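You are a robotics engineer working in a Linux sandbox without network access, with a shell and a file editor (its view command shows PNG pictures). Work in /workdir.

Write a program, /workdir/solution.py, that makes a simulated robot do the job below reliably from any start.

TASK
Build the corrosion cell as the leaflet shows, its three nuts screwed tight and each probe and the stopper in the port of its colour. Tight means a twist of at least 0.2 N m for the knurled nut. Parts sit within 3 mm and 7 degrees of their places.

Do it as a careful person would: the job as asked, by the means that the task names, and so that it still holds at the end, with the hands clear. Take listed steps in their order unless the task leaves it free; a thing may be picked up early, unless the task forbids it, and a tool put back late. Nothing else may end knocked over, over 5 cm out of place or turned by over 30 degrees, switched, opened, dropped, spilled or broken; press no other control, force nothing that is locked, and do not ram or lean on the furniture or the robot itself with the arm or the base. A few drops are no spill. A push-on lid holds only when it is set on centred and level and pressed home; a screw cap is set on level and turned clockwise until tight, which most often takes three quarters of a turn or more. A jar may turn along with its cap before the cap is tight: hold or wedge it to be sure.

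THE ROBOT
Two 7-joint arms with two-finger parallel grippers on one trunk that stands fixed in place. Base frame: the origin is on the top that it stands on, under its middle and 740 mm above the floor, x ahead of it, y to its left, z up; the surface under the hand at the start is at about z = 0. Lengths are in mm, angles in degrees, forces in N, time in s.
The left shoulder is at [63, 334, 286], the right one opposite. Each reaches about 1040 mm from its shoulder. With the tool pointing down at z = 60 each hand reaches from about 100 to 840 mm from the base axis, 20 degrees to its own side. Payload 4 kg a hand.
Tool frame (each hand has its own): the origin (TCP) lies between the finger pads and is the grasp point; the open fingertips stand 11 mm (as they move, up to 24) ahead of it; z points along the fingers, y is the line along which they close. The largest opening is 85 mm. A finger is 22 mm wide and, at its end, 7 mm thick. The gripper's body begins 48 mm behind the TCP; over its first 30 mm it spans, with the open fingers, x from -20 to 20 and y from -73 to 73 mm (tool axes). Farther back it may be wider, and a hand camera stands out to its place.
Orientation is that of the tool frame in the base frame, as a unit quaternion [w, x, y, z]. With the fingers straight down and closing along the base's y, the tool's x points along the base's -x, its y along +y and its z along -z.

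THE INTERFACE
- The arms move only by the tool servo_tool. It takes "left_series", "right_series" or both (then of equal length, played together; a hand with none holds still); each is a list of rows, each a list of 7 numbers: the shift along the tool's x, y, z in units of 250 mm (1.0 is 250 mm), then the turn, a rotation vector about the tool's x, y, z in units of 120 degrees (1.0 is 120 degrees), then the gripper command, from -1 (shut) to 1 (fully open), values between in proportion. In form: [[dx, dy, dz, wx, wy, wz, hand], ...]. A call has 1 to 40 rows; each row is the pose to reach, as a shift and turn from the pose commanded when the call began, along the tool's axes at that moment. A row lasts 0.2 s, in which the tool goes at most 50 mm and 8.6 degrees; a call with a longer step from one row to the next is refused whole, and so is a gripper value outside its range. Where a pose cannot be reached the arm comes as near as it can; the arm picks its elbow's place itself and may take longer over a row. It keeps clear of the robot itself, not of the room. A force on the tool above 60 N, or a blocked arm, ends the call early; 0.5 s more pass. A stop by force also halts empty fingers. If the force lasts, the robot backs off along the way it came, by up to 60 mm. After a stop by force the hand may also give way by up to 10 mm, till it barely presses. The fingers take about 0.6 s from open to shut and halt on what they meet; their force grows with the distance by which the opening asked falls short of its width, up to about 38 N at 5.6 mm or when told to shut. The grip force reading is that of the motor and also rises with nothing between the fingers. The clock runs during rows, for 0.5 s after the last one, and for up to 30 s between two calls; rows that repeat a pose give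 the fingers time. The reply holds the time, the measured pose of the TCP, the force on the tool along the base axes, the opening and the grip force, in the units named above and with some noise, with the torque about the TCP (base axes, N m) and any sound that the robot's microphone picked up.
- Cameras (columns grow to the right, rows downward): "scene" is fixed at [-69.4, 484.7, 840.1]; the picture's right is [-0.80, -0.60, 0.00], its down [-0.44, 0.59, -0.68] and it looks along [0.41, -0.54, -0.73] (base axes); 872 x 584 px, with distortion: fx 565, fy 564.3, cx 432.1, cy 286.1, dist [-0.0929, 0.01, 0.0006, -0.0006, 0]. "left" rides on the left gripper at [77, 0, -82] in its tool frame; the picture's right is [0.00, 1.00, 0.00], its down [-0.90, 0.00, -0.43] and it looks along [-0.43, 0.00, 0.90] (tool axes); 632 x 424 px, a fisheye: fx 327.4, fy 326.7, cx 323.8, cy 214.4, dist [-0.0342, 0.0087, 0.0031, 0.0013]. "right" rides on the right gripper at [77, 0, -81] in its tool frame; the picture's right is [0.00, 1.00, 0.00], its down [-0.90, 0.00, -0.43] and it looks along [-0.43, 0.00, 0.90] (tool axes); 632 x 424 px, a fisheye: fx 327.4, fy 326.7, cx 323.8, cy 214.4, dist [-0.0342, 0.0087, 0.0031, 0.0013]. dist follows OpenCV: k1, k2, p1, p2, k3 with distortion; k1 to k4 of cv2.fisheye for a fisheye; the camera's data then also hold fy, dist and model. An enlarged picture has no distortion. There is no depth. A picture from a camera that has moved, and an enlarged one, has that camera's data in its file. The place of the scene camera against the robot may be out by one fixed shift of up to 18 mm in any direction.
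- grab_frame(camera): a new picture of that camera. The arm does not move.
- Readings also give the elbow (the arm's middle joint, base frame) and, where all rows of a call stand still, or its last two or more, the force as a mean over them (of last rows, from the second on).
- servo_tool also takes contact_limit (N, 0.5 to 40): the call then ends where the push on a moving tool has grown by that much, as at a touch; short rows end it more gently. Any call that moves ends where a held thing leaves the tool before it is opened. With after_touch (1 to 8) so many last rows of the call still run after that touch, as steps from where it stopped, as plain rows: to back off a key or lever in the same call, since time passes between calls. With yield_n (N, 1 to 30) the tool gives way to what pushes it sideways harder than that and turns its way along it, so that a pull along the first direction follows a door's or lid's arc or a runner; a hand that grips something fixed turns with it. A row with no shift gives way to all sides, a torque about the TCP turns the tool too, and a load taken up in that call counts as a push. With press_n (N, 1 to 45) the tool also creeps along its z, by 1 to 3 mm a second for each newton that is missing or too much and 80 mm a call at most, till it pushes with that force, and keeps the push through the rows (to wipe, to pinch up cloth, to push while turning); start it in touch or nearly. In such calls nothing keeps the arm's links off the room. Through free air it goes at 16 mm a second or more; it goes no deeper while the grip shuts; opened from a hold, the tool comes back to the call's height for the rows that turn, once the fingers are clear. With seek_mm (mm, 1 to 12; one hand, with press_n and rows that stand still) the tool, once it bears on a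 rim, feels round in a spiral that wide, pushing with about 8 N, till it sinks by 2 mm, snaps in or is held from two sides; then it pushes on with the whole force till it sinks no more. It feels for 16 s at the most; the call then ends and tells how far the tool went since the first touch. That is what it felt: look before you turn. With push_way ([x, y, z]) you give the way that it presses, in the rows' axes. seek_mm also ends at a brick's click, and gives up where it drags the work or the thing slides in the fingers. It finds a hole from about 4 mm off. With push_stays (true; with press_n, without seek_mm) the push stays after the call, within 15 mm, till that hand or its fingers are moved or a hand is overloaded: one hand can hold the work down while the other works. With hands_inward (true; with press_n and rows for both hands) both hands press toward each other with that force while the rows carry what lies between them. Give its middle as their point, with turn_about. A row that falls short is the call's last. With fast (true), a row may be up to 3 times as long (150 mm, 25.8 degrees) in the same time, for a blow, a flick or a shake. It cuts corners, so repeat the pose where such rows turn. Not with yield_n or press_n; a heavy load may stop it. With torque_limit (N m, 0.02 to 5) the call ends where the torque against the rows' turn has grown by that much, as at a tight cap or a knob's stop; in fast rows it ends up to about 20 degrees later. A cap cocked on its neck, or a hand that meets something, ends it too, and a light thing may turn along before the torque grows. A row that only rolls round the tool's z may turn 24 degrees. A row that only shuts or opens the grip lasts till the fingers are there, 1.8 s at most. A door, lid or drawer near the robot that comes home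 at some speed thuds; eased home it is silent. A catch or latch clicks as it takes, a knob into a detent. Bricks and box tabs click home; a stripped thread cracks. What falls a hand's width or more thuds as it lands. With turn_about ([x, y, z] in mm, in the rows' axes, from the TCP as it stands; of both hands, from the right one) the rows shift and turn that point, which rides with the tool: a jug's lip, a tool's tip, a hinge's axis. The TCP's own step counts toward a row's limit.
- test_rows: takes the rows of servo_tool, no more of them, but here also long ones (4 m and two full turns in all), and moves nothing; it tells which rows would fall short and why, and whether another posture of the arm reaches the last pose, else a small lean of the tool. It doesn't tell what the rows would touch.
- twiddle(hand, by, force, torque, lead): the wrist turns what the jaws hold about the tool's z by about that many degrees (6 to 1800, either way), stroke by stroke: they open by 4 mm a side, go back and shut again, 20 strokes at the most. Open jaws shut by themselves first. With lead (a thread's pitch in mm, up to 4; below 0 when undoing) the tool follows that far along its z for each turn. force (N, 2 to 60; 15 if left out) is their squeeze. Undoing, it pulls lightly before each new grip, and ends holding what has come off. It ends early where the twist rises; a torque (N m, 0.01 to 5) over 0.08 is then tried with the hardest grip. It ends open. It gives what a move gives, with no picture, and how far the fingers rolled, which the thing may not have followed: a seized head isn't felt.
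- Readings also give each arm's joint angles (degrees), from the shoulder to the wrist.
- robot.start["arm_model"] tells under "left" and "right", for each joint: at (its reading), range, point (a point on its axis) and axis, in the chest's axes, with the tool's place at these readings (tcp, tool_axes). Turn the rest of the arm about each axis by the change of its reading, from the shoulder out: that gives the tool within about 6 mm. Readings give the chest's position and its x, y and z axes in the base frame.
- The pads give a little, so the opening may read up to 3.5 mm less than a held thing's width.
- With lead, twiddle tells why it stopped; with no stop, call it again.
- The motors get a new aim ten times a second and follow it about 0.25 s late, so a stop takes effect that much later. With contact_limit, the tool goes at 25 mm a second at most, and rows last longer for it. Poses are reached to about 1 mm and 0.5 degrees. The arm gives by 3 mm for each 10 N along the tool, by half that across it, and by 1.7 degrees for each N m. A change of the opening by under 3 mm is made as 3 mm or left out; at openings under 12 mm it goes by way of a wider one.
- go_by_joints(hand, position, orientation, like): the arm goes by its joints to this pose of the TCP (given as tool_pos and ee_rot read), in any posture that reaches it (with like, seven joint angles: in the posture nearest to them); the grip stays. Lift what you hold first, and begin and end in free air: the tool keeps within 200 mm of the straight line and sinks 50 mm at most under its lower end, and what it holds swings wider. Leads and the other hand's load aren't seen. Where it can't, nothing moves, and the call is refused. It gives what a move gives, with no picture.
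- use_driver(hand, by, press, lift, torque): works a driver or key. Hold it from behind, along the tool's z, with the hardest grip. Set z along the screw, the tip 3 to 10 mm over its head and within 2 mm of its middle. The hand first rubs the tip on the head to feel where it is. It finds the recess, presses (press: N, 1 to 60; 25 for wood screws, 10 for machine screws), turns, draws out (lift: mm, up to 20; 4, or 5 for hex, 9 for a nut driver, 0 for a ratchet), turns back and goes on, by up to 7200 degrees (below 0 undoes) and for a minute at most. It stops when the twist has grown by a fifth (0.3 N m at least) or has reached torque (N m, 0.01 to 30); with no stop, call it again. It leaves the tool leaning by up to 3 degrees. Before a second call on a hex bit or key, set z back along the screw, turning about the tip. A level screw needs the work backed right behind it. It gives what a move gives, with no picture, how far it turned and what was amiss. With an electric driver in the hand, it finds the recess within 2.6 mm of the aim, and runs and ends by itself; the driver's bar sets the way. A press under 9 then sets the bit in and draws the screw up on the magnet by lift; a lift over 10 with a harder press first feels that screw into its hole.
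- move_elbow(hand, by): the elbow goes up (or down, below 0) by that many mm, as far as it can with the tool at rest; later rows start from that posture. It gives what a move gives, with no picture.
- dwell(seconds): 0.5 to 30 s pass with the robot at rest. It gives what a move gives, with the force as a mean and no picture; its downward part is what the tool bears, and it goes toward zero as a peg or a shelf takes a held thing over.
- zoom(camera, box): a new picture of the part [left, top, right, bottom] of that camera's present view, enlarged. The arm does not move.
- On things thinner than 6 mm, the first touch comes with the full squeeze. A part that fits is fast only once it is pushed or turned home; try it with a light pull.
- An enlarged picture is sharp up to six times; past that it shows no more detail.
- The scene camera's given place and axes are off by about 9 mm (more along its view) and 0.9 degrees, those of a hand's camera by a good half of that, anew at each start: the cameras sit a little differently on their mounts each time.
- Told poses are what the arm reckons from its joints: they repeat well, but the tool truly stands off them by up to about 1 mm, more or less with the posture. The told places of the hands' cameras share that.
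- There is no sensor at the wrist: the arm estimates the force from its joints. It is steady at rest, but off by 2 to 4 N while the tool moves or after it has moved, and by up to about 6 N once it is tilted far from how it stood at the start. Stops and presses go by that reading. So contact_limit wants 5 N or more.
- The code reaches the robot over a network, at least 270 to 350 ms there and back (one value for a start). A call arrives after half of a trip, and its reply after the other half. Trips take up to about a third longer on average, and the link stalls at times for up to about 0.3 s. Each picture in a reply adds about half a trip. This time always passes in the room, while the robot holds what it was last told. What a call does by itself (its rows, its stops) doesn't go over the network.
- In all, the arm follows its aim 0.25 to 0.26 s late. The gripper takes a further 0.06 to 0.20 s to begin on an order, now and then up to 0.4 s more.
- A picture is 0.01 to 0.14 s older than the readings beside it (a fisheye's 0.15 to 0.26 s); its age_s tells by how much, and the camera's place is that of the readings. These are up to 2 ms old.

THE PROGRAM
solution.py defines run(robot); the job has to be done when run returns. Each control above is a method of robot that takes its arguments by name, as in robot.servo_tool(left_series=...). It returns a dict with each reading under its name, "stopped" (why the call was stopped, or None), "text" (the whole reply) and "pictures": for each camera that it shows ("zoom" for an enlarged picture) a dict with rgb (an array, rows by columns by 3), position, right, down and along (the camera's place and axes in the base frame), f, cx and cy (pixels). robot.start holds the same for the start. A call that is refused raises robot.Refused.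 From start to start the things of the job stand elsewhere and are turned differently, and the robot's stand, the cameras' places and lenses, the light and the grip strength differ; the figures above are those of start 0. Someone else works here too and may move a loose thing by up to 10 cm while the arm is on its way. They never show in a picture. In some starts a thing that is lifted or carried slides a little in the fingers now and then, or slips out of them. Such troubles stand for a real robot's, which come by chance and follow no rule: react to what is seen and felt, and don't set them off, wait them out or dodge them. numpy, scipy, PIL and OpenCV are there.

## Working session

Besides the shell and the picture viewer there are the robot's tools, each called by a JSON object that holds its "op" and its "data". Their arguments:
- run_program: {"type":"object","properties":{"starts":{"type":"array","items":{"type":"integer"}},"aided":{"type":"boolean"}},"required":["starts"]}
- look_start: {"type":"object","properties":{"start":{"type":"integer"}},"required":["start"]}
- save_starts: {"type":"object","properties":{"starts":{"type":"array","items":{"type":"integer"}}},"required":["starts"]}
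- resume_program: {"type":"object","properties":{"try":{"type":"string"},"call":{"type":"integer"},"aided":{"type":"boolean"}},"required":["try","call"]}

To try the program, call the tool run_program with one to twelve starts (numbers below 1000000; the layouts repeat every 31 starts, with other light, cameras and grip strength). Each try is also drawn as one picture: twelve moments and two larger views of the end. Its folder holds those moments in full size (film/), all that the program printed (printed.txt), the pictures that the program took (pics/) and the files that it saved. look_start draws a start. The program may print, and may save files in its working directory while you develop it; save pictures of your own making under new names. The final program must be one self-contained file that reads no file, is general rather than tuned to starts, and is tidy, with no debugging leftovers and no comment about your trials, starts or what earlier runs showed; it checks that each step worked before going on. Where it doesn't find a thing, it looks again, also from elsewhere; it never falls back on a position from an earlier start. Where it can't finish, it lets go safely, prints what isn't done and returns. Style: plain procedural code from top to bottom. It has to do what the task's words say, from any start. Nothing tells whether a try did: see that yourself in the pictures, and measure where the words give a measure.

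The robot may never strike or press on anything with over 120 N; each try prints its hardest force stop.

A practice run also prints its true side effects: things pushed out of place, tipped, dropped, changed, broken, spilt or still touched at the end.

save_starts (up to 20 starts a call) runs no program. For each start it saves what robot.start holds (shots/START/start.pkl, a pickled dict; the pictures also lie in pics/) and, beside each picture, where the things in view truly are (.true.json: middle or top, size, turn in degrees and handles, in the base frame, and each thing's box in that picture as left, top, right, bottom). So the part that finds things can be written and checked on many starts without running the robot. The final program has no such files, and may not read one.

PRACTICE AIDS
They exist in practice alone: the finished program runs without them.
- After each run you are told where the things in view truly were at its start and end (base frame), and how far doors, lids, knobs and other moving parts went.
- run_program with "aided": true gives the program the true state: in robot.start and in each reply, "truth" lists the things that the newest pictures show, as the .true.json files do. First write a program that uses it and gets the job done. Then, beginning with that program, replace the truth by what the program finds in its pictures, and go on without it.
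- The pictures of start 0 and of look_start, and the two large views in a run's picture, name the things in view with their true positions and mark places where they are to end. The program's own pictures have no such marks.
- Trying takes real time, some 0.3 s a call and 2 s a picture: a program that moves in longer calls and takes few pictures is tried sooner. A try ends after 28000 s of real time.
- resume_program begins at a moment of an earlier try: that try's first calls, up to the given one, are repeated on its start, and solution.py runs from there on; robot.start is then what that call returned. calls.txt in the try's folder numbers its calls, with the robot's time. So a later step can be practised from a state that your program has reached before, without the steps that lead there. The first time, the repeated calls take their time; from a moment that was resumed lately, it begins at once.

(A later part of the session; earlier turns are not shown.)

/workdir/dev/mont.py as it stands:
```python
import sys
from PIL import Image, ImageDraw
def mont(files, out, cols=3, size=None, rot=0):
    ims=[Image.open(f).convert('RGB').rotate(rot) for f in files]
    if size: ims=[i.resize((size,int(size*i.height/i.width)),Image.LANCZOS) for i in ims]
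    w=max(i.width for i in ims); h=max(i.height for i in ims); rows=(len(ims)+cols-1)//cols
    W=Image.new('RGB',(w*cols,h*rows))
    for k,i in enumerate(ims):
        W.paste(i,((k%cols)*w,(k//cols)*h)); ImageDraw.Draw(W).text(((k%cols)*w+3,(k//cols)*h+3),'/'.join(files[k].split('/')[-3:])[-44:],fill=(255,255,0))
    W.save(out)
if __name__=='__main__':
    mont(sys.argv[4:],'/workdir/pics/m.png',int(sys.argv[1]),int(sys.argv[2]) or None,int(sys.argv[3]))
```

View /workdir/pics/m.png

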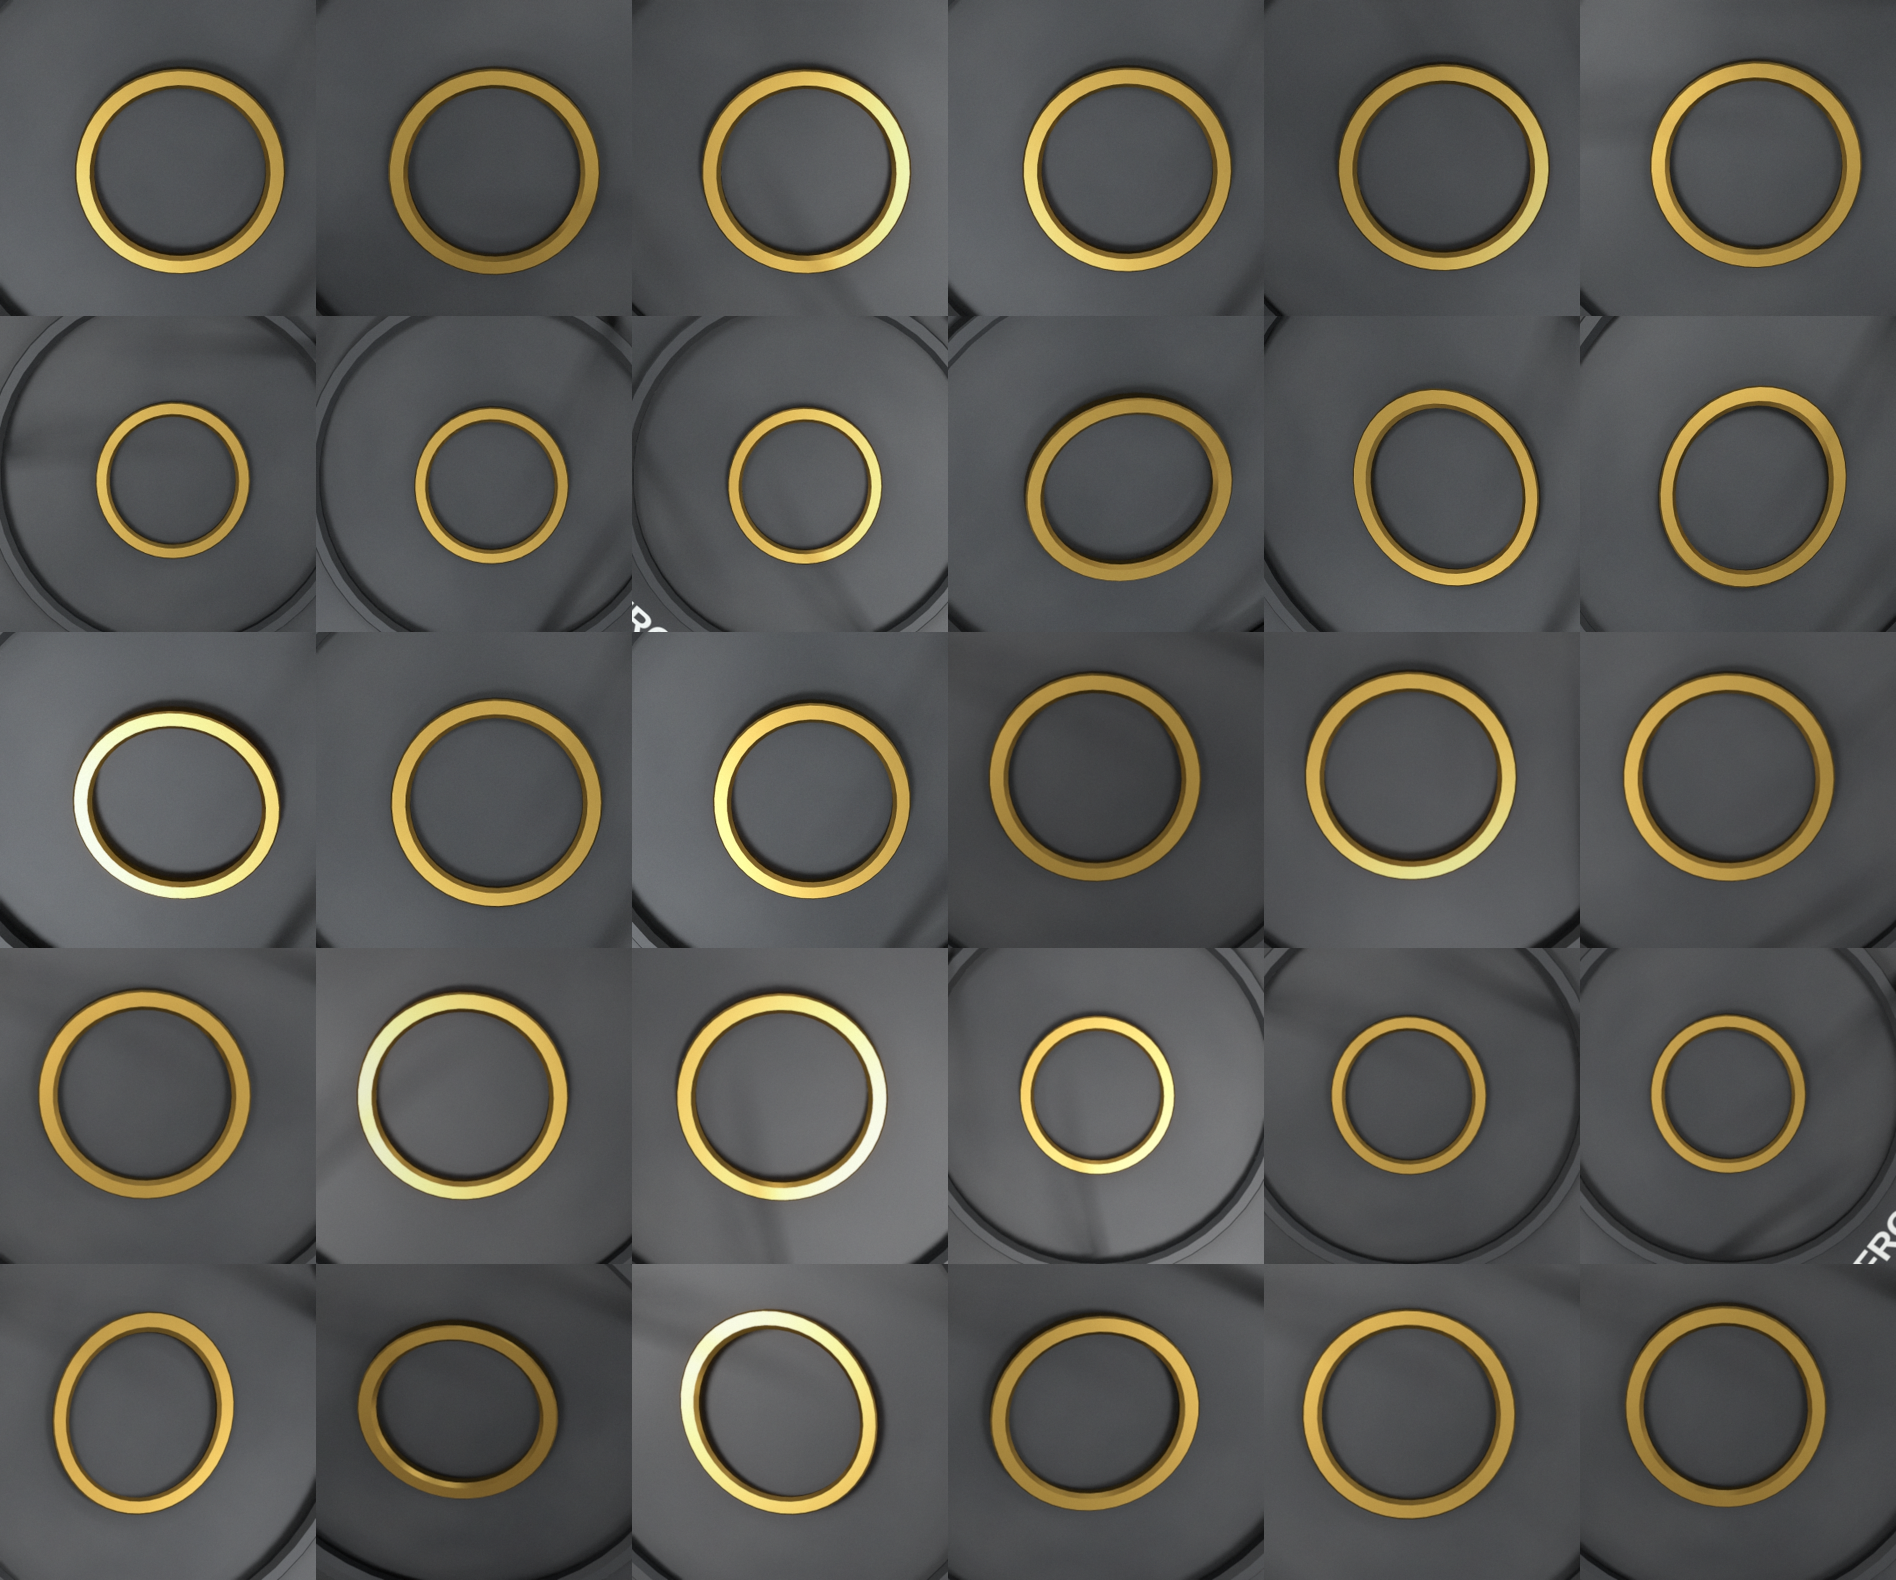

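```bash
cd /workdir; cat > dev/a2.py <<'EOF'
import pickle,numpy as np,cv2,sys
from scipy.optimize import least_squares
from scipy.ndimage import map_coordinates, gaussian_filter1d
from scipy.spatial.transform import Rotation as Rot
sys.path.insert(0,'dev')
from base import q2R
np.set_printoptions(precision=3,suppress=True,linewidth=200)
D=pickle.load(open('runs/005_start0/cal.pkl','rb'))
RC = Rot.from_matrix(np.array([[0, -0.9026, -0.4305], [1, 0, 0], [0, -0.4305, 0.9026]])).as_matrix()
def pix(pic,v):
    if 'dist' not in pic: return np.stack([pic['cx']+pic['f']*v[...,0]/v[...,2],pic['cy']+pic['f']*v[...,1]/v[...,2]],-1)
    r=np.hypot(v[...,0],v[...,1]); th=np.arctan2(r,v[...,2]); k=pic['dist']
    td=th*(1+k[0]*th**2+k[1]*th**4+k[2]*th**6+k[3]*th**8)/r
    return np.stack([pic['cx']+pic['f']*td*v[...,0],pic['cy']+pic['fy']*td*v[...,1]],-1)
def edges(pic,C,Rc,c,r,w):
    a=np.linspace(0,2*np.pi,90,endpoint=False); u=np.stack([np.cos(a),np.sin(a),0*a],-1)
    s=np.arange(-w,w,0.05); P=c+u[:,None]*(r+s)[None,:,None]
    v=(P-C)@Rc; uv=pix(pic,v); img=pic['rgb'].astype(float); f=img[...,0]+img[...,1]-img[...,2]
    g=gaussian_filter1d(map_coordinates(f,[uv[...,1],uv[...,0]],order=1),4,axis=1,order=1)
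    k=np.argmin(g,1); return v[np.arange(90),k]
for kind in (3,2):
  for mode in 'AB':
    for hand in ('right','left'):
        obs=[]
        for d in D:
            if d[0]!=hand: continue
            pic=d[kind]; Rc=np.array([d[2]['right'],d[2]['down'],d[2]['along']]).T; Rc=Rot.from_matrix(Rc).as_matrix(); R=Rc@RC.T
            C=d[2]['position'] if mode=='A' else np.array(d[1][hand+'_tool_pos'])+R@np.array([77,0,-81.7])
            c=np.array([326,-121,16.])
            for w in (10,3,1.5):
                v=edges(pic,C,Rc,c,24.5,w); d_=v@Rc.T; P=C+d_*((16-C[2])/d_[:,2])[:,None]
                s=least_squares(lambda x:np.hypot(*(P[:,:2]-x[:2]).T)-x[2],[*c[:2],24.5],loss='soft_l1',f_scale=.1); c[:2]=s.x[:2]
            obs.append((C,Rc,R,v))
        def res(x,split=False):
            out=[]
            for C,Rc,R,v in obs:
                C2=C+R@x[:3]; R2=Rot.from_rotvec(R@x[3:6],degrees=True).as_matrix()@Rc
                d_=v@R2.T; P=C2+d_*((x[8]-C2[2])/d_[:,2])[:,None]
                if split: out.append(least_squares(lambda y:np.hypot(*(P[:,:2]-y[:2]).T)-y[2],[*x[6:8],24.5],loss='soft_l1',f_scale=.1).x-x[[6,7,9]])
                else: out.append(np.hypot(*(P[:,:2]-x[6:8]).T)-x[9])
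            return np.array(out) if split else np.concatenate(out)
        s=least_squares(res,[0,0,0,0,0,0,326,-121,16,24.5],loss='soft_l1',f_scale=.3)
        print(kind,mode,hand,s.x,'rms',res(s.x).std())
        if kind==3: print(res(s.x,True).T.round(2))
EOF
python3 dev/a2.py
```

```text
3 A right [  -2.703   -3.277    6.143    0.199    0.385   -0.17   326.264 -121.78    19.861   24.615] rms 0.10951384169630053
[[-0.09  0.09 -0.09 -0.06  0.02 -0.02  0.04  0.02  0.24 -0.05 -0.02 -0.06 -0.08  0.    0.09]
 [-0.28  0.1  -0.02 -0.05 -0.   -0.05 -0.1   0.01  0.06  0.17  0.18  0.11 -0.01 -0.01 -0.12]
 [ 0.02  0.01 -0.02  0.   -0.03  0.02  0.04  0.03  0.04 -0.09  0.03 -0.01 -0.02  0.01 -0.01]]
3 A left [  -5.256    0.897    7.858   -0.368   -0.168   -0.232  326.557 -120.697   17.514   24.683] rms 0.1292000945882035
[[-0.07 -0.1  -0.16 -0.01  0.07  0.02  0.03 -0.04  0.07 -0.03  0.17  0.31 -0.08 -0.15  0.08]
 [-0.   -0.04  0.01 -0.01  0.03  0.11 -0.02  0.2   0.08 -0.02 -0.39 -0.06 -0.06 -0.04  0.09]
 [-0.    0.01  0.01  0.    0.    0.01 -0.01 -0.   -0.   -0.03  0.1  -0.04  0.02 -0.02 -0.  ]]
3 B right [  -2.541   -2.814    7.149    0.271    0.356   -0.113  325.716 -120.981   17.742   24.666] rms 0.147692732541002
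[[-0.22  0.06  0.05  0.11  0.25  0.04 -0.21 -0.19 -0.13  0.1  -0.05  0.14  0.07 -0.1   0.  ]
 [-0.16 -0.13 -0.18 -0.21 -0.05 -0.1   0.26  0.22  0.21  0.03 -0.02  0.01  0.12  0.09 -0.03]
 [ 0.01  0.   -0.02  0.03 -0.02  0.03  0.04  0.02  0.02 -0.07  0.02 -0.03 -0.02  0.01 -0.02]]
3 B left [  -4.565    1.268    8.502   -0.322   -0.275   -0.111  325.91  -120.659   16.871   24.735] rms 0.13848210679935802
[[ 0.06  0.03  0.    0.09  0.05 -0.13 -0.19 -0.05 -0.04  0.12  0.17  0.23  0.02 -0.17 -0.16]
 [-0.06 -0.09 -0.25 -0.03 -0.01  0.15  0.04  0.17 -0.06 -0.07 -0.27  0.18  0.22  0.04  0.02]
 [ 0.01  0.02  0.02  0.    0.   -0.02 -0.01  0.01  0.01 -0.05  0.1  -0.05  0.01 -0.01 -0.02]]
2 A right [  -2.713   -3.273    6.279    0.097    0.269   -0.243  326.232 -121.791   19.613   24.538] rms 0.1547353638449594
2 A left [  -5.43     1.033    7.936   -0.444   -0.25    -0.302  326.558 -120.696   17.381   24.668] rms 0.18333986468788172
2 B right [  -2.577   -2.743    7.254    0.182    0.245   -0.187  325.695 -121.007   17.537   24.615] rms 0.18428887471696942
2 B left [  -4.738    1.391    8.563   -0.401   -0.359   -0.173  325.916 -120.655   16.797   24.689] rms 0.153108627838783
```

```bash
cd /workdir; sed -i 's/for kind in (3,2):/for kind in (3,2):/; s/d_=v@R2.T; P=C2/d_=(v*[1,1,1+x[10]\/100])@R2.T; P=C2/; s/\[0,0,0,0,0,0,326,-121,16,24.5\]/[0,0,0,0,0,0,326,-121,16,24.5,0]/; s/if kind==3: print.*//' dev/a2.py; sed -i "s/pic\['cx'\]+/pic['cx']-.5+/g; s/pic\['cy'\]+/pic['cy']-.5+/g" dev/a2.py; python3 dev/a2.py
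```

```text
3 A right [  -2.845   -3.291    7.012    0.209    0.346   -0.169  326.26  -121.784   19.861   24.622   -0.35 ] rms 0.10858746177428469
3 A left [  -5.495    0.853    9.183   -0.366   -0.234   -0.236  326.553 -120.686   17.526   24.693   -0.546] rms 0.12400441842454263
3 B right [  -2.655   -2.818    7.841    0.284    0.328   -0.112  325.713 -120.986   17.751   24.671   -0.282] rms 0.1480699747320016
3 B left [  -4.703    1.231    9.283   -0.317   -0.31    -0.114  325.908 -120.651   16.885   24.741   -0.322] rms 0.1363473093418565
2 A right [  -2.428   -3.285    4.825    0.178    0.429   -0.218  326.241 -121.786   19.679   24.516    0.573] rms 0.1537937570279894
2 A left [  -5.385    1.032    7.777   -0.361   -0.155   -0.271  326.559 -120.7     17.394   24.656    0.066] rms 0.18434292025527843
2 B right [  -2.323   -2.772    6.001    0.259    0.397   -0.163  325.698 -120.998   17.546   24.595    0.504] rms 0.18351299535765023
2 B left [  -4.588    1.38     7.871   -0.318   -0.234   -0.146  325.918 -120.661   16.795   24.674    0.292] rms 0.15241521479911974
```

```bash
cd /workdir; cat > dev/a3.py <<'EOF'
exec(open('dev/a2.py').read().split('for kind in')[0])
CAL={'right':np.array([-2.703,-3.277,6.143,0.199,0.385,-0.17]),'left':np.array([-5.256,0.897,7.858,-0.368,-0.168,-0.232])}
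def cam(h,pic):
    Rc=Rot.from_matrix(np.array([pic['right'],pic['down'],pic['along']]).T).as_matrix(); R=Rc@RC.T; x=CAL[h]
    return pic['position']+R@x[:3], Rot.from_rotvec(R@x[3:6],degrees=True).as_matrix()@Rc
def ortho(h,pic,c,z,half,res,yaw=0):
    C,Rc=cam(h,pic); g=np.arange(-half,half,res)+res/2; X,Y=np.meshgrid(g,-g); a=np.radians(yaw)
    P=np.stack([c[0]+X*np.cos(a)-Y*np.sin(a),c[1]+X*np.sin(a)+Y*np.cos(a),0*X+z],-1)
    uv=pix(pic,(P-C)@Rc).astype(np.float32)
    return cv2.remap(pic['rgb'],uv[...,0],uv[...,1],cv2.INTER_CUBIC)
if __name__=='__main__':
    from scipy import ndimage as ni
    z,pic=pickle.load(open('runs/003_start0/lid.pkl','rb'))
    for zz in (10,10.5,11,12):
        im=ortho('left',z,[358,111],zz,100,0.2,-6).astype(float)
        g=im.min(-1); m=ni.binary_fill_holes(g>170); lab,n=ni.label(m); m=lab==lab[500,500]
        cnt=cv2.findContours(m.astype(np.uint8),cv2.RETR_EXTERNAL,cv2.CHAIN_APPROX_NONE)[0][0][:,0]*[.2,-.2]+[-99.9,99.9]
        k=cnt[:,1]>-50
        s=least_squares(lambda x:np.hypot(*(cnt[k]-x[:2]).T)-x[2],[0,0,83]); c=s.x[:2]; print(zz,'outline',s.x, 'flat',np.polyfit(*(cnt[(cnt[:,1]<-50)&(abs(cnt[:,0])<40)]-c).T,1))
        lab,n=ni.label(ni.binary_fill_holes(m&(g<135)))
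        for i in range(1,n+1):
            a=(lab==i).sum()*.04
            if a<25: continue
            cy,cx=ni.center_of_mass(lab==i); p=np.array([cx*.2-99.9,99.9-cy*.2])-c
            print('  ',p,'r %.2f a %.2f d %.2f'%(np.hypot(*p),np.degrees(np.arctan2(p[1],p[0])),2*np.sqrt(a/np.pi)))
    A=ortho('left',z,[358,111],10,95,0.2,-6)
    B=ortho('left',D[15][2],[326.56,-120.7],12,95,0.2,25)
    for im in (A,B):
        for k in range(-90,91,10):
            q=int((k+95)/.2); im[q,::6]=(255,0,255); im[::6,q]=(255,0,255)
    cv2.imwrite('pics/m.png',np.hstack([A,B])[...,::-1])
EOF
python3 dev/a3.py
```

```text
10 outline [ 4.065 -3.227 79.383] flat [ -0.006 -71.143]
   [-3.22 63.18] r 63.26 a 92.92 d 7.08
   [-3.217 30.535] r 30.70 a 96.01 d 24.85
   [-37.548   5.775] r 37.99 a 171.26 d 25.00
   [30.89   5.502] r 31.38 a 10.10 d 24.80
   [ 0.286 -6.139] r 6.15 a -87.33 d 27.34
   [-15.918   0.275] r 15.92 a 179.01 d 7.01
   [-24.668 -34.472] r 42.39 a -125.59 d 25.02
   [ 17.653 -34.646] r 38.88 a -63.00 d 24.74
   [ 60.862 -29.229] r 67.52 a -25.65 d 6.92
   [-22.844 -60.574] r 64.74 a -110.66 d 5.87
   [ -3.978 -61.248] r 61.38 a -93.72 d 8.96
   [-13.78  -60.616] r 62.16 a -102.81 d 7.82
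   [  5.787 -61.264] r 61.54 a -84.60 d 6.56
10.5 outline [ 4.239 -3.025 78.962] flat [ -0.006 -71.187]
   [-3.49  62.862] r 62.96 a 93.18 d 7.03
   [-3.479 30.262] r 30.46 a 96.56 d 24.79
   [-37.728   5.559] r 38.14 a 171.62 d 24.95
   [30.555  5.283] r 31.01 a 9.81 d 24.75
   [ 0.024 -6.323] r 6.32 a -89.78 d 27.28
   [-16.137   0.12 ] r 16.14 a 179.58 d 6.98
   [-24.878 -34.596] r 42.61 a -125.72 d 24.96
   [ 17.347 -34.764] r 38.85 a -63.48 d 24.69
   [ 60.469 -29.348] r 67.21 a -25.89 d 6.89
   [ -4.231 -61.318] r 61.46 a -93.95 d 8.93
   [-23.058 -60.536] r 64.78 a -110.85 d 5.72
   [-13.966 -60.61 ] r 62.20 a -102.98 d 7.76
   [  5.312 -61.377] r 61.61 a -85.05 d 6.51
11 outline [ 3.999 -3.167 78.94 ] flat [ -0.007 -70.895]
   [-3.323 62.852] r 62.94 a 93.03 d 7.04
   [-3.318 30.344] r 30.53 a 96.24 d 24.73
   [-37.493   5.689] r 37.92 a 171.37 d 24.88
   [30.634  5.413] r 31.11 a 10.02 d 24.69
   [ 0.176 -6.162] r 6.16 a -88.36 d 27.22
   [-15.966   0.238] r 15.97 a 179.14 d 7.00
   [-24.667 -34.373] r 42.31 a -125.66 d 24.91
   [ 17.462 -34.543] r 38.71 a -63.18 d 24.63
   [ 60.477 -29.143] r 67.13 a -25.73 d 6.88
   [-22.821 -60.218] r 64.40 a -110.76 d 5.66
   [-13.776 -60.32 ] r 61.87 a -102.87 d 7.74
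   [ -4.086 -61.029] r 61.17 a -93.83 d 8.92
   [  5.661 -61.056] r 61.32 a -84.70 d 6.55
12 outline [ 3.918 -3.066 78.476] flat [ -0.007 -70.673]
   [-3.399 62.474] r 62.57 a 93.11 d 6.99
   [-3.405 30.102] r 30.29 a 96.45 d 24.63
   [-37.425   5.561] r 37.84 a 171.55 d 24.77
   [30.397  5.291] r 30.85 a 9.87 d 24.58
   [ 0.07  -6.235] r 6.24 a -89.36 d 27.10
   [-15.976   0.178] r 15.98 a 179.36 d 6.94
   [-24.664 -34.317] r 42.26 a -125.70 d 24.79
   [ 17.282 -34.496] r 38.58 a -63.39 d 24.52
   [ 60.095 -29.103] r 66.77 a -25.84 d 6.86
   [-22.914 -60.151] r 64.37 a -110.85 d 5.76
   [-13.868 -60.189] r 61.77 a -102.98 d 7.78
   [ -4.167 -60.861] r 61.00 a -93.92 d 8.87
   [  5.525 -60.914] r 61.16 a -84.82 d 6.53
```

View /workdir/pics/m.png

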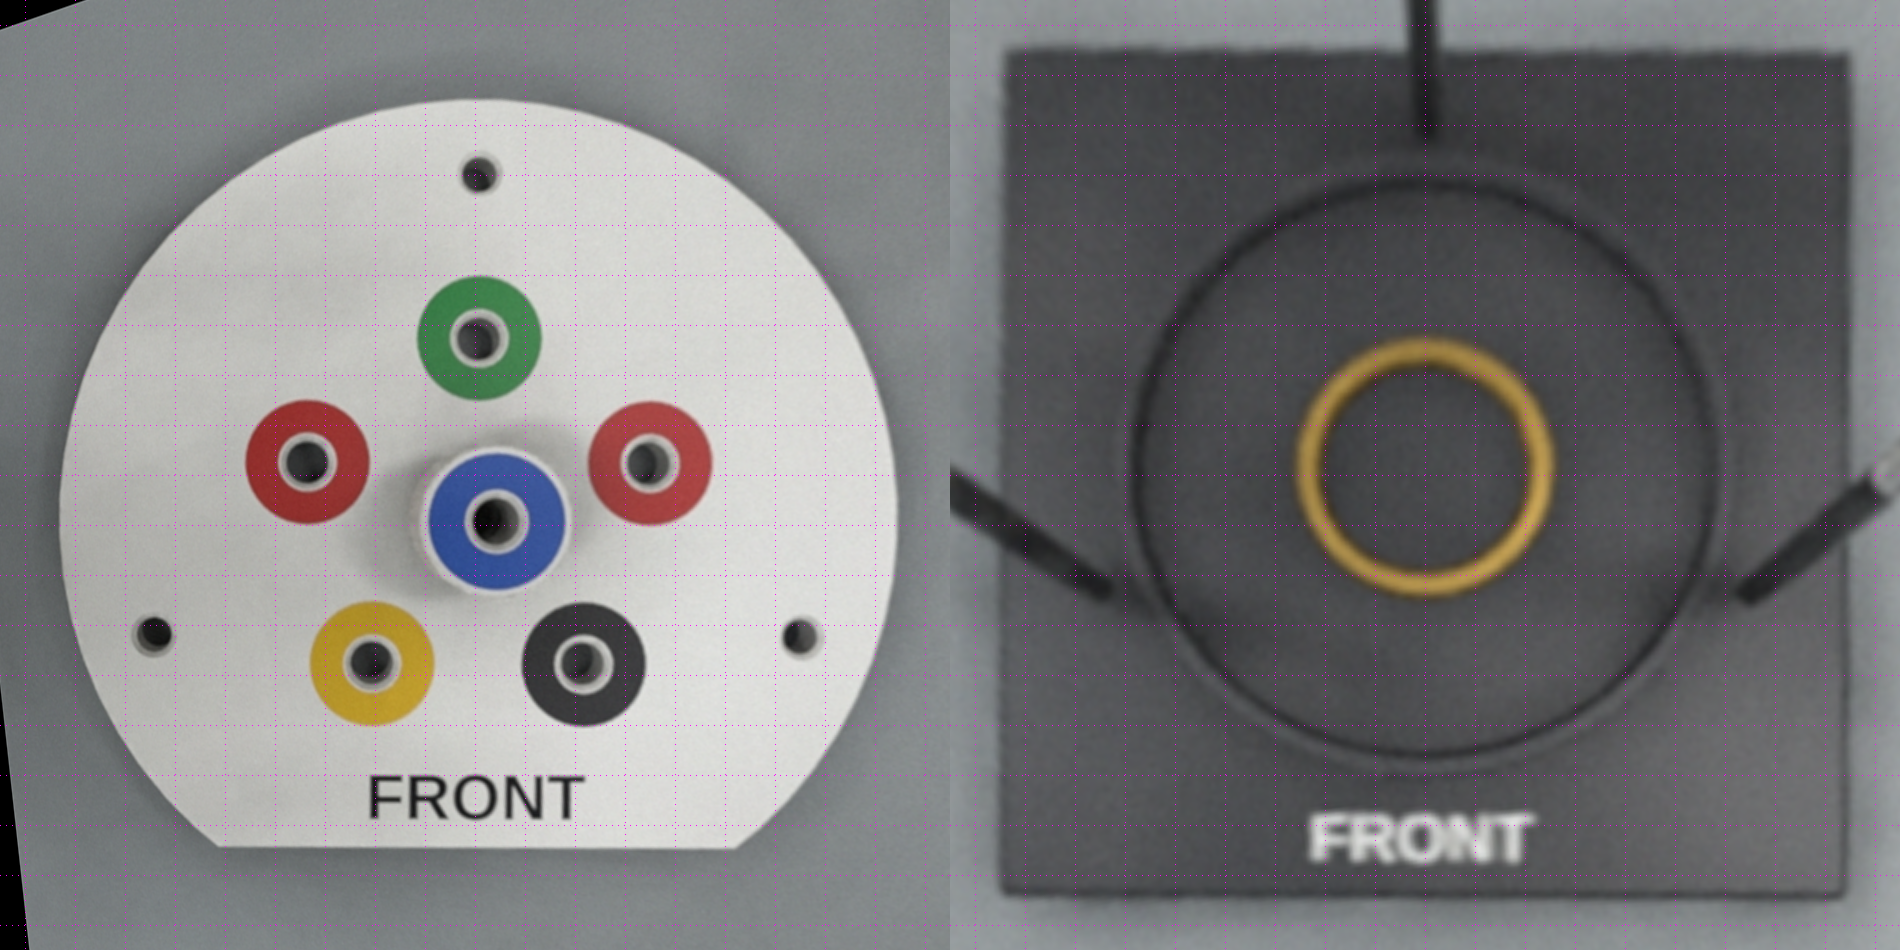

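```bash
cd /workdir
cat > dev/p1_motion.py <<'EOF'
import math
from types import SimpleNamespace

import cv2
import numpy as np
from scipy import ndimage
from scipy.optimize import least_squares
from scipy.spatial.transform import Rotation

HANDS = ("left", "right")
UP = np.array([0.0, 0.0, 1.0])
UPPER_ARM, FOREARM, WRIST_TO_TCP = 420.8, 314.3, 309.4
SHOULDER = {"left": np.array([60.0, 330.0, 286.0]), "right": np.array([60.0, -330.0, 286.0])}
SIDE = {"left": 1, "right": -1}
state = SimpleNamespace()

def turn(axis, degrees):
    return Rotation.from_rotvec(np.asarray(axis, float) * degrees, degrees=True).as_matrix()

def rotvec(R):
    return Rotation.from_matrix(R).as_rotvec(degrees=True)

def wrap(degrees):
    return (degrees + 180.0) % 360.0 - 180.0

def bearing(v):
    return math.degrees(math.atan2(v[1], v[0]))

def tool_axes(heading, lean=0.0):
    return turn(UP, heading) @ np.diag([1.0, -1.0, -1.0]) @ turn([0, 1, 0], -lean)

def fingertip(width):
    return 11.0 - 44.0 + math.sqrt(57.5 ** 2 - (width / 2 - 5.5) ** 2)

def posture(hand, p, R):
    w = p - WRIST_TO_TCP * R[:, 2] - SHOULDER[hand]
    d, az = np.linalg.norm(w), bearing(w)
    a, b = UPPER_ARM, FOREARM
    elbow = math.degrees(math.acos(np.clip((d * d - a * a - b * b) / (2 * a * b), -1, 1)))
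    pitch = math.degrees(math.acos(w[2] / d) - math.acos(np.clip((a * a + d * d - b * b) / (2 * a * d), -1, 1)))
    M = (turn(UP, az) @ turn([0, 1, 0], pitch + elbow)).T @ R @ turn(UP, 180)
    roll, bend, spin = Rotation.from_matrix(M).as_euler("ZYZ", degrees=True)
    s = SIDE[hand]
    return np.array([-s * az, pitch, 0.0, elbow, s * roll, bend, s * spin])

def ask(method, **arguments):
    reply = getattr(state.robot, method)(**arguments)
    if "clock" in reply:
        state.now = reply
    return reply

def tool_pose(hand):
    w, x, y, z = state.now[hand + "_ee_rot"]
    return np.array(state.now[hand + "_tool_pos"], float), Rotation.from_quat([x, y, z, w]).as_matrix()

def track(hand, p, R, sure):
    measured_p, measured_R = tool_pose(hand)
    slip, twist = measured_p - p, rotvec(measured_R @ R.T)
    if not sure or np.linalg.norm(slip) > 1.5 or np.linalg.norm(twist) > 0.8:
        state.aim[hand], state.trust[hand] = (measured_p, measured_R), 1
        return
    n = state.trust[hand] = min(state.trust[hand] + 1, 4)
    state.aim[hand] = (p + slip / n, turn(twist, 1 / n) @ R)

def play(hand, poses, **options):
    for first in range(0, len(poses), 40):
        p0, R0 = state.aim[hand]
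        chunk = poses[first:first + 40]
        rows = [[*(R0.T @ (p - p0) / 250), *(rotvec(R0.T @ R) / 120), state.grip[hand]] for p, R in chunk]
        reply = ask("servo_tool", **{hand + "_series": np.array(rows).tolist()}, **options)
        track(hand, *chunk[-1], sure=not reply["stopped"] and "press_n" not in options)
        if reply["stopped"]:
            break
    return reply

def line(start, goal, step):
    (p0, R0), (p1, R1) = start, goal
    w = rotvec(R1 @ R0.T)
    n = max(1, math.ceil(np.linalg.norm(p1 - p0) / step), math.ceil(np.linalg.norm(w) / 7))
    return [(p0 + (p1 - p0) * k / n, turn(w, k / n) @ R0) for k in range(1, n + 1)]

def move(hand, p, R=None, step=30.0, **options):
    goal = (np.asarray(p, float), state.aim[hand][1] if R is None else R)
    return play(hand, line(state.aim[hand], goal, step) + [goal], **options)

def set_opening(hand, width):
    state.grip[hand] = float(np.clip(width / 42.5 - 1, -1, 1))
    return play(hand, [state.aim[hand]] * 2)

def go_by_joints(hand, p, R):
    x, y, z, w = Rotation.from_matrix(R).as_quat().tolist()
    reply = ask("go_by_joints", hand=hand, position=np.asarray(p, float).tolist(), orientation=[w, x, y, z], like=posture(hand, np.asarray(p, float), R).tolist())
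    state.trust[hand] = 4
    track(hand, np.asarray(p, float), R, sure=not reply["stopped"])
    return reply

def begin(robot):
    state.robot, state.now = robot, robot.start
    state.aim = {hand: tool_pose(hand) for hand in HANDS}
    state.trust = {hand: 1 for hand in HANDS}
    state.grip = {hand: 1.0 for hand in HANDS}
EOF
cat > dev/exp2.py <<'EOF'
import pickle
def rep(h, tag, r):
    t = r['text'].split('\n'); extra = [l for l in t if not l.startswith(('left_', 'right_', 'chest', 'clock', 'left j', 'right j'))]
    print(tag, r.get('clock'), r[h + '_tool_pos'], 'F', r[h + '_wrist_force'], 'T', r[h + '_torque'], 'w', r[h + '_width'], r[h + '_grasp_force'], extra)
def pic(h, name, box=None):
    r = ask('grab_frame', camera=h); out = {'raw': r['pictures'][h], 'now': {k: v for k, v in state.now.items() if k != 'pictures'}, 'truth': r.get('truth')}
    cv2.imwrite(name + '.png', out['raw']['rgb'][..., ::-1])
    if box:
        out['zoom'] = ask('zoom', camera=h, box=box)['pictures']['zoom']; cv2.imwrite(name + '_z.png', out['zoom']['rgb'][..., ::-1])
    pickle.dump(out, open(name + '.pkl', 'wb'))
    return r
def tr(r, name):
    t = r['truth']; t = t['things'] if isinstance(t, dict) else t
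    print('   truth', [(x['name'], x['centre'], x['yaw'], x['tilt'], x['foot_top_z']) for x in t if name in x['name']])
BOX = [214, 150, 434, 370]
def carry(h, name, src, zsrc, hsrc, dst, zdst, hdst, w, safe=200, tname=None, press=None):
    R = tool_axes(hsrc)
    go_by_joints(h, [*src, safe], R); set_opening(h, min(85, w + 22)); pic(h, name + '0')
    move(h, [*src, zsrc + 40]); pic(h, name + '1', BOX)
    rep(h, name + ' down', move(h, [*src, zsrc], contact_limit=10))
    rep(h, name + ' grip', set_opening(h, 0))
    rep(h, name + ' up', move(h, [*src, safe])); tr(pic(h, name + '2', BOX), tname or name)
    rep(h, name + ' over', go_by_joints(h, [*dst, safe], tool_axes(hdst))); tr(pic(h, name + '3', BOX), tname or name)
    return R
def put(h, name, dst, zdst, w, above=20, safe=200, tname=None, press=None):
    move(h, [*dst, zdst + above]); pic(h, name + '4', BOX)
    rep(h, name + ' set', move(h, [*dst, zdst - 3], step=3, contact_limit=8))
    tr(pic(h, name + '5'), tname or name)
    if press:
        rep(h, name + ' press', play(h, [state.aim[h]] * 8, press_n=press)); tr(pic(h, name + '5b'), tname or name)
    rep(h, name + ' open', set_opening(h, w + 12))
    move(h, [*dst, safe]); tr(pic(h, name + '6', BOX), tname or name)
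def run(robot):
    begin(robot)
    go_by_joints('right', [380, -400, 380], tool_axes(-12))
    go_by_joints('left', [380, 300, 380], tool_axes(0))
    B = np.array([325.9, -120.7]); yaw = 25
    carry('left', 'disc', (212, 123), 29.5, -50, B, 0, yaw - 90, 40)
    put('left', 'disc', B, 41.5, 40)
    carry('left', 'cap', (154, -48), 24, -70, B, 0, yaw - 90, 51)
    put('left', 'cap', B, 40, 51, press=20)
    u = lambda a: np.array([math.cos(math.radians(a)), math.sin(math.radians(a))])
    hd = yaw - 90 + 90 - 0
    hd = yaw + 35 - 90
    carry('left', 'tube', np.array([312, 328]) + 52.5 * u(90), 80, 0, B + 52.5 * u(hd + 90), 0, hd, 4, safe=225)
    put('left', 'tube', B + 52.5 * u(hd + 90), 92, 4, safe=225)
    L = np.array([358, 111]) - 8.5 * u(84)
    carry('left', 'lid', L, 38, -70, B, 0, -70 + 31, 27)
    put('left', 'lid', B, 130, 27, above=35)
    go_by_joints('left', [380, 400, 380], tool_axes(0))
    P = B + 68.3 * u(yaw + 200)
    carry('right', 'nut', (115, -154), 27, 50, P, 0, 30, 26, tname='nut')
    move('right', [*P, 155]); pic('right', 'nut4', BOX)
    rep('right', 'nut set', move('right', [*P, 130], step=2, contact_limit=6)); tr(pic('right', 'nut5', BOX), 'nut')
EOF
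cat dev/p1_motion.py dev/exp2.py > solution.py
```

```text
(no output)
```

{"op": "run_program", "data": {"starts": [0], "aided": true}}

```text
start 0: the program ran to its end; ended at 172 s after 117 calls; force stops 0; side effects: ec base is still touched; picture: runs/006_start0/film.png
truly, at the start (base frame, mm): cell base middle [326.0, -121.0, 61.0], turned 25.0 degrees; polished sample disc middle [212.0, 123.0, 7.0], turned 100.0 degrees; masking cap middle [154.0, -48.0, 6.0], turned -12.0 degrees; cell tube middle [312.0, 328.0, 40.0], turned 136.0 degrees; cell lid middle [358.0, 111.0, 15.0], turned -6.0 degrees; graphite electrode middle [408.0, -304.0, 84.0], turned -168.0 degrees; graphite electrode middle [378.0, -413.0, 84.0], turned -168.0 degrees; gas tube middle [368.0, -364.0, 82.0], turned -168.0 degrees; temperature probe middle [429.0, -402.0, 88.0], turned -168.0 degrees; port stopper middle [357.0, -315.0, 105.0], turned -168.0 degrees; reference electrode middle [419.0, -353.0, 72.0], turned -168.0 degrees; knurled nut middle [115.0, -154.0, 8.0], turned -13.0 degrees; knurled nut middle [254.0, -298.0, 8.0], turned 35.0 degrees; knurled nut middle [145.0, -401.0, 8.0], turned 45.0 degrees; electrode holder middle [393.0, -359.0, 50.0], turned -78.0 degrees; leaflet middle [609.0, -209.0, 133.0], turned -89.0 degrees
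truly, at the end (base frame, mm): cell base middle [326.0, -121.0, 61.0], turned 25.0 degrees; polished sample disc middle [326.0, -122.0, 21.0], turned 85.0 degrees; masking cap middle [326.0, -122.0, 25.0], turned -7.0 degrees; cell tube middle [326.0, -121.0, 54.0], turned 106.0 degrees; cell lid middle [322.0, -114.0, 109.0], turned 25.0 degrees; graphite electrode middle [408.0, -304.0, 84.0], turned -168.0 degrees; graphite electrode middle [378.0, -413.0, 84.0], turned -168.0 degrees; gas tube middle [368.0, -364.0, 82.0], turned -168.0 degrees; temperature probe middle [429.0, -402.0, 88.0], turned -168.0 degrees; port stopper middle [357.0, -315.0, 105.0], turned -168.0 degrees; reference electrode middle [419.0, -353.0, 72.0], turned -168.0 degrees; knurled nut middle [115.0, -154.0, 8.0], turned -13.0 degrees; knurled nut middle [254.0, -298.0, 8.0], turned 35.0 degrees; knurled nut middle [145.0, -401.0, 8.0], turned 45.0 degrees; electrode holder middle [393.0, -359.0, 50.0], turned -78.0 degrees; leaflet middle [609.0, -209.0, 133.0], turned -89.0 degrees
 truth [('cell tube', [326.0, -121.0, 54.0], 106.0, 0, [14.0, 94.0]), ('gas tube', [368.0, -364.0, 82.0], -168.0, 0, [30.0, 134.0])]
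lid down 123.3 [356.8, 102.9, 38.2] F [1.0, 0.2, 0.7] T [-0.08, 0.29, 0.17] w 48.7 0.0 []
lid grip 124.9 [356.7, 102.8, 38.4] F [1.0, 0.0, 0.7] T [0.06, 0.21, 0.11] w 27.6 38.0 []
lid up 127.1 [357.5, 101.9, 200.5] F [0.1, -0.6, -4.9] T [0.14, 0.12, 0.14] w 27.6 37.7 []
   truth [('cell lid', [358.0, 110.0, 177.0], -6.0, 0, [162.0, 192.0])]
lid over 131.8 [325.9, -120.9, 200.0] F [-0.1, 0.9, -4.1] T [0.0, 0.07, 0.04] w 27.6 37.7 []
   truth [('cell lid', [322.0, -113.0, 177.0], 25.0, 0, [161.0, 192.0])]
lid set 138.9 [326.1, -121.0, 132.3] F [-0.5, -0.2, -2.3] T [0.09, 0.1, 0.14] w 27.6 38.0 ["stopped in row 14 (left hand): the force on the tool changed by as much as was asked; the commanded pose now lies on the row's line, as far along as the tool got"]
   truth [('cell lid', [322.0, -114.0, 109.0], 25.0, 0, [94.0, 124.0])]
lid open 140.8 [326.1, -121.2, 132.3] F [-0.4, -0.3, 0.6] T [0.13, 0.04, 0.13] w 39.1 0.0 []
   truth [('cell lid', [322.0, -114.0, 109.0], 25.0, 0, [94.0, 124.0])]
nut down 158.2 [115.2, -153.0, 124.5] F [-0.1, 2.3, -0.9] T [-0.25, -0.06, 0.23] w 48.0 0.1 ['right hand out of reach, approached as far as the arm can: row 1 (row 1: joint 4 at its end (1 is at the shoulder); short by 23.0 mm and 0.0 degrees)']
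nut grip 159.8 [115.0, -153.4, 124.4] F [-0.4, 1.9, -1.1] T [-0.19, -0.1, 0.23] w 0.0 30.4 []
nut up 161.5 [114.4, -154.4, 200.2] F [-0.8, 0.1, -0.8] T [-0.1, -0.11, 0.05] w 0.0 30.6 []
   truth [('knurled nut', [115.0, -154.0, 8.0], -13.0, 0, [0.0, 16.0]), ('knurled nut', [254.0, -298.0, 8.0], 35.0, 0, [0.0, 16.0]), ('knurled nut', [145.0, -401.0, 8.0], 45.0, 0, [0.0, 16.0])]
nut over 165.5 [278.2, -169.3, 200.0] F [-2.2, 1.1, -1.3] T [-0.27, -0.3, 0.05] w 0.0 30.1 []
   truth [('knurled nut', [115.0, -154.0, 8.0], -13.0, 0, [0.0, 16.0]), ('knurled nut', [254.0, -298.0, 8.0], 35.0, 0, [0.0, 16.0]), ('knurled nut', [145.0, -401.0, 8.0], 45.0, 0, [0.0, 16.0])]
nut set 171.3 [277.1, -169.2, 145.3] F [-1.5, 1.1, 1.4] T [-0.25, -0.11, -0.01] w 0.0 27.7 ["stopped in row 8 (right hand): the force on the tool changed by as much as was asked; the commanded pose now lies on the row's line, as far along as the tool got"]
   truth [('knurled nut', [115.0, -154.0, 8.0], -13.0, 0, [0.0, 16.0]), ('knurled nut', [254.0, -298.0, 8.0], 35.0, 0, [0.0, 16.0]), ('knurled nut', [145.0, -401.0, 8.0], 45.0, 0, [0.0, 16.0])]
```

```bash
cd /workdir; d=runs/006_start0; head -42 $d/printed.txt | cut -c1-150 | sed "s/('gas.*//"; grep -n go_by $d/calls.txt | tail -4; python3 dev/mont.py 4 480 0 $d/disc1.png $d/disc2_z.png $d/disc3_z.png $d/disc6_z.png $d/cap3_z.png $d/cap6_z.png $d/tube2.png $d/tube3.png $d/tube6.png $d/lid1.png $d/lid3.png $d/lid6.png
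```

```text
disc down 27.6 [212.3, 123.2, 29.4] F [-0.2, 0.0, 0.6] T [0.13, -0.03, 0.12] w 62.3 0.0 []
disc grip 29.2 [212.4, 123.1, 29.6] F [-0.1, 0.0, 0.7] T [0.12, 0.0, 0.13] w 40.0 38.2 []
disc up 31.5 [211.8, 123.6, 200.8] F [-1.0, -1.3, -3.2] T [0.25, 0.0, 0.12] w 40.0 37.8 []
   truth [('polished sample disc', [211.0, 124.0, 178.0], 100.0, 0, [171.0, 185.0])]
disc over 35.6 [325.8, -121.5, 199.7] F [0.8, -1.1, -2.1] T [0.2, 0.14, 0.0] w 40.0 38.0 []
   truth [('polished sample disc', [326.0, -121.0, 177.0], 85.0, 0, [170.0, 184.0])]
disc set 42.3 [325.5, -121.1, 43.6] F [0.3, -0.6, 1.1] T [0.09, -0.06, 0.24] w 40.0 37.6 ["stopped in row 9 (left hand): the force on the tool changed
   truth [('polished sample disc', [325.0, -121.0, 21.0], 85.0, 0, [14.0, 28.0])]
disc open 44.2 [325.5, -121.1, 43.6] F [0.6, -1.0, 0.7] T [0.11, -0.09, 0.25] w 52.1 0.1 []
   truth [('polished sample disc', [325.0, -121.0, 21.0], 85.0, 0, [14.0, 28.0])]
cap down 57.4 [153.7, -47.7, 23.9] F [0.5, -1.2, 0.1] T [0.27, 0.2, 0.13] w 72.8 0.0 []
cap grip 59.5 [153.7, -47.6, 23.9] F [0.5, -1.5, 0.2] T [0.33, 0.22, 0.13] w 52.1 37.8 []
cap up 61.7 [154.2, -47.5, 200.3] F [-0.4, -0.9, -0.4] T [0.17, 0.07, 0.0] w 52.1 37.5 []
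   truth [('masking cap', [154.0, -48.0, 182.0], -12.0, 0, [176.0, 189.0])]
cap over 65.1 [326.4, -120.9, 200.3] F [-0.8, 0.1, -0.2] T [-0.05, 0.15, 0.04] w 52.1 38.3 []
   truth [('masking cap', [326.0, -121.0, 182.0], -7.0, 0, [176.0, 189.0])]
cap set 71.7 [325.7, -120.9, 42.7] F [0.5, -1.8, 0.2] T [0.35, 0.06, 0.04] w 52.1 38.0 ["stopped in row 9 (left hand): the force on the tool changed b
   truth [('masking cap', [326.0, -121.0, 25.0], -7.0, 0, [19.0, 31.0])]
cap press 74.6 [326.2, -122.0, 41.5] F [-1.8, 4.0, 18.5] T [0.28, 0.16, 0.03] w 52.1 38.5 []
   truth [('masking cap', [326.0, -122.0, 25.0], -7.0, 0, [19.0, 31.0])]
cap open 77.1 [326.1, -121.8, 41.5] F [0.2, -1.8, -0.4] T [0.26, 0.05, 0.04] w 63.5 0.0 []
   truth [('masking cap', [326.0, -122.0, 25.0], -7.0, 0, [19.0, 31.0])]
tube down 92.0 [311.8, 380.5, 79.5] F [-0.1, -1.4, 0.5] T [0.23, -0.04, 0.18] w 25.7 0.0 []
tube grip 93.4 [311.8, 380.5, 79.6] F [-0.4, -1.1, 1.2] T [0.19, 0.04, 0.19] w 5.3 35.7 []
tube up 95.4 [311.9, 380.4, 225.9] F [-0.8, 0.1, -2.8] T [0.23, -0.14, 0.0] w 5.3 36.2 []
   truth [('cell tube', [312.0, 328.0, 186.0], 136.0, 0, [146.0, 226.0]), 
tube over 100.2 [352.4, -75.4, 224.6] F [0.2, 0.7, -3.3] T [0.07, 0.12, -0.04] w 5.3 36.1 []
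   truth [('cell tube', [327.0, -120.0, 185.0], 106.0, 0, [144.0, 225.0]), 
tube set 106.7 [352.3, -75.7, 93.6] F [-2.1, 0.9, 0.3] T [0.25, -0.13, 0.11] w 5.3 36.3 ["stopped in row 9 (left hand): the force on the tool changed 
   truth [('cell tube', [326.0, -121.0, 54.0], 106.0, 0, [14.0, 94.0]), 
tube open 108.7 [352.3, -75.8, 93.6] F [-1.4, -0.1, -1.0] T [0.25, -0.08, 0.13] w 16.1 0.1 []
   truth [('cell tube', [326.0, -121.0, 54.0], 106.0, 0, [14.0, 94.0]), 
lid down 123.3 [356.8, 102.9, 38.2] F [1.0, 0.2, 0.7] T [-0.08, 0.29, 0.17] w 48.7 0.0 []
lid grip 124.9 [356.7, 102.8, 38.4] F [1.0, 0.0, 0.7] T [0.06, 0.21, 0.11] w 27.6 38.0 []
lid up 127.1 [357.5, 101.9, 200.5] F [0.1, -0.6, -4.9] T [0.14, 0.12, 0.14] w 27.6 37.7 []
   truth [('cell lid', [358.0, 110.0, 177.0], -6.0, 0, [162.0, 192.0])]
lid over 131.8 [325.9, -120.9, 200.0] F [-0.1, 0.9, -4.1] T [0.0, 0.07, 0.04] w 27.6 37.7 []
   truth [('cell lid', [322.0, -113.0, 177.0], 25.0, 0, [161.0, 192.0])]
lid set 138.9 [326.1, -121.0, 132.3] F [-0.5, -0.2, -2.3] T [0.09, 0.1, 0.14] w 27.6 38.0 ["stopped in row 14 (left hand): the force on the tool chang
   truth [('cell lid', [322.0, -114.0, 109.0], 25.0, 0, [94.0, 124.0])]
lid open 140.8 [326.1, -121.2, 132.3] F [-0.4, -0.3, 0.6] T [0.13, 0.04, 0.13] w 39.1 0.0 []
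   truth [('cell lid', [322.0, -114.0, 109.0], 25.0, 0, [94.0, 124.0])]
85:85 131.8 s go_by_joints
97:97 147.6 s go_by_joints
98:98 151.6 s go_by_joints
109:109 165.5 s go_by_joints
```

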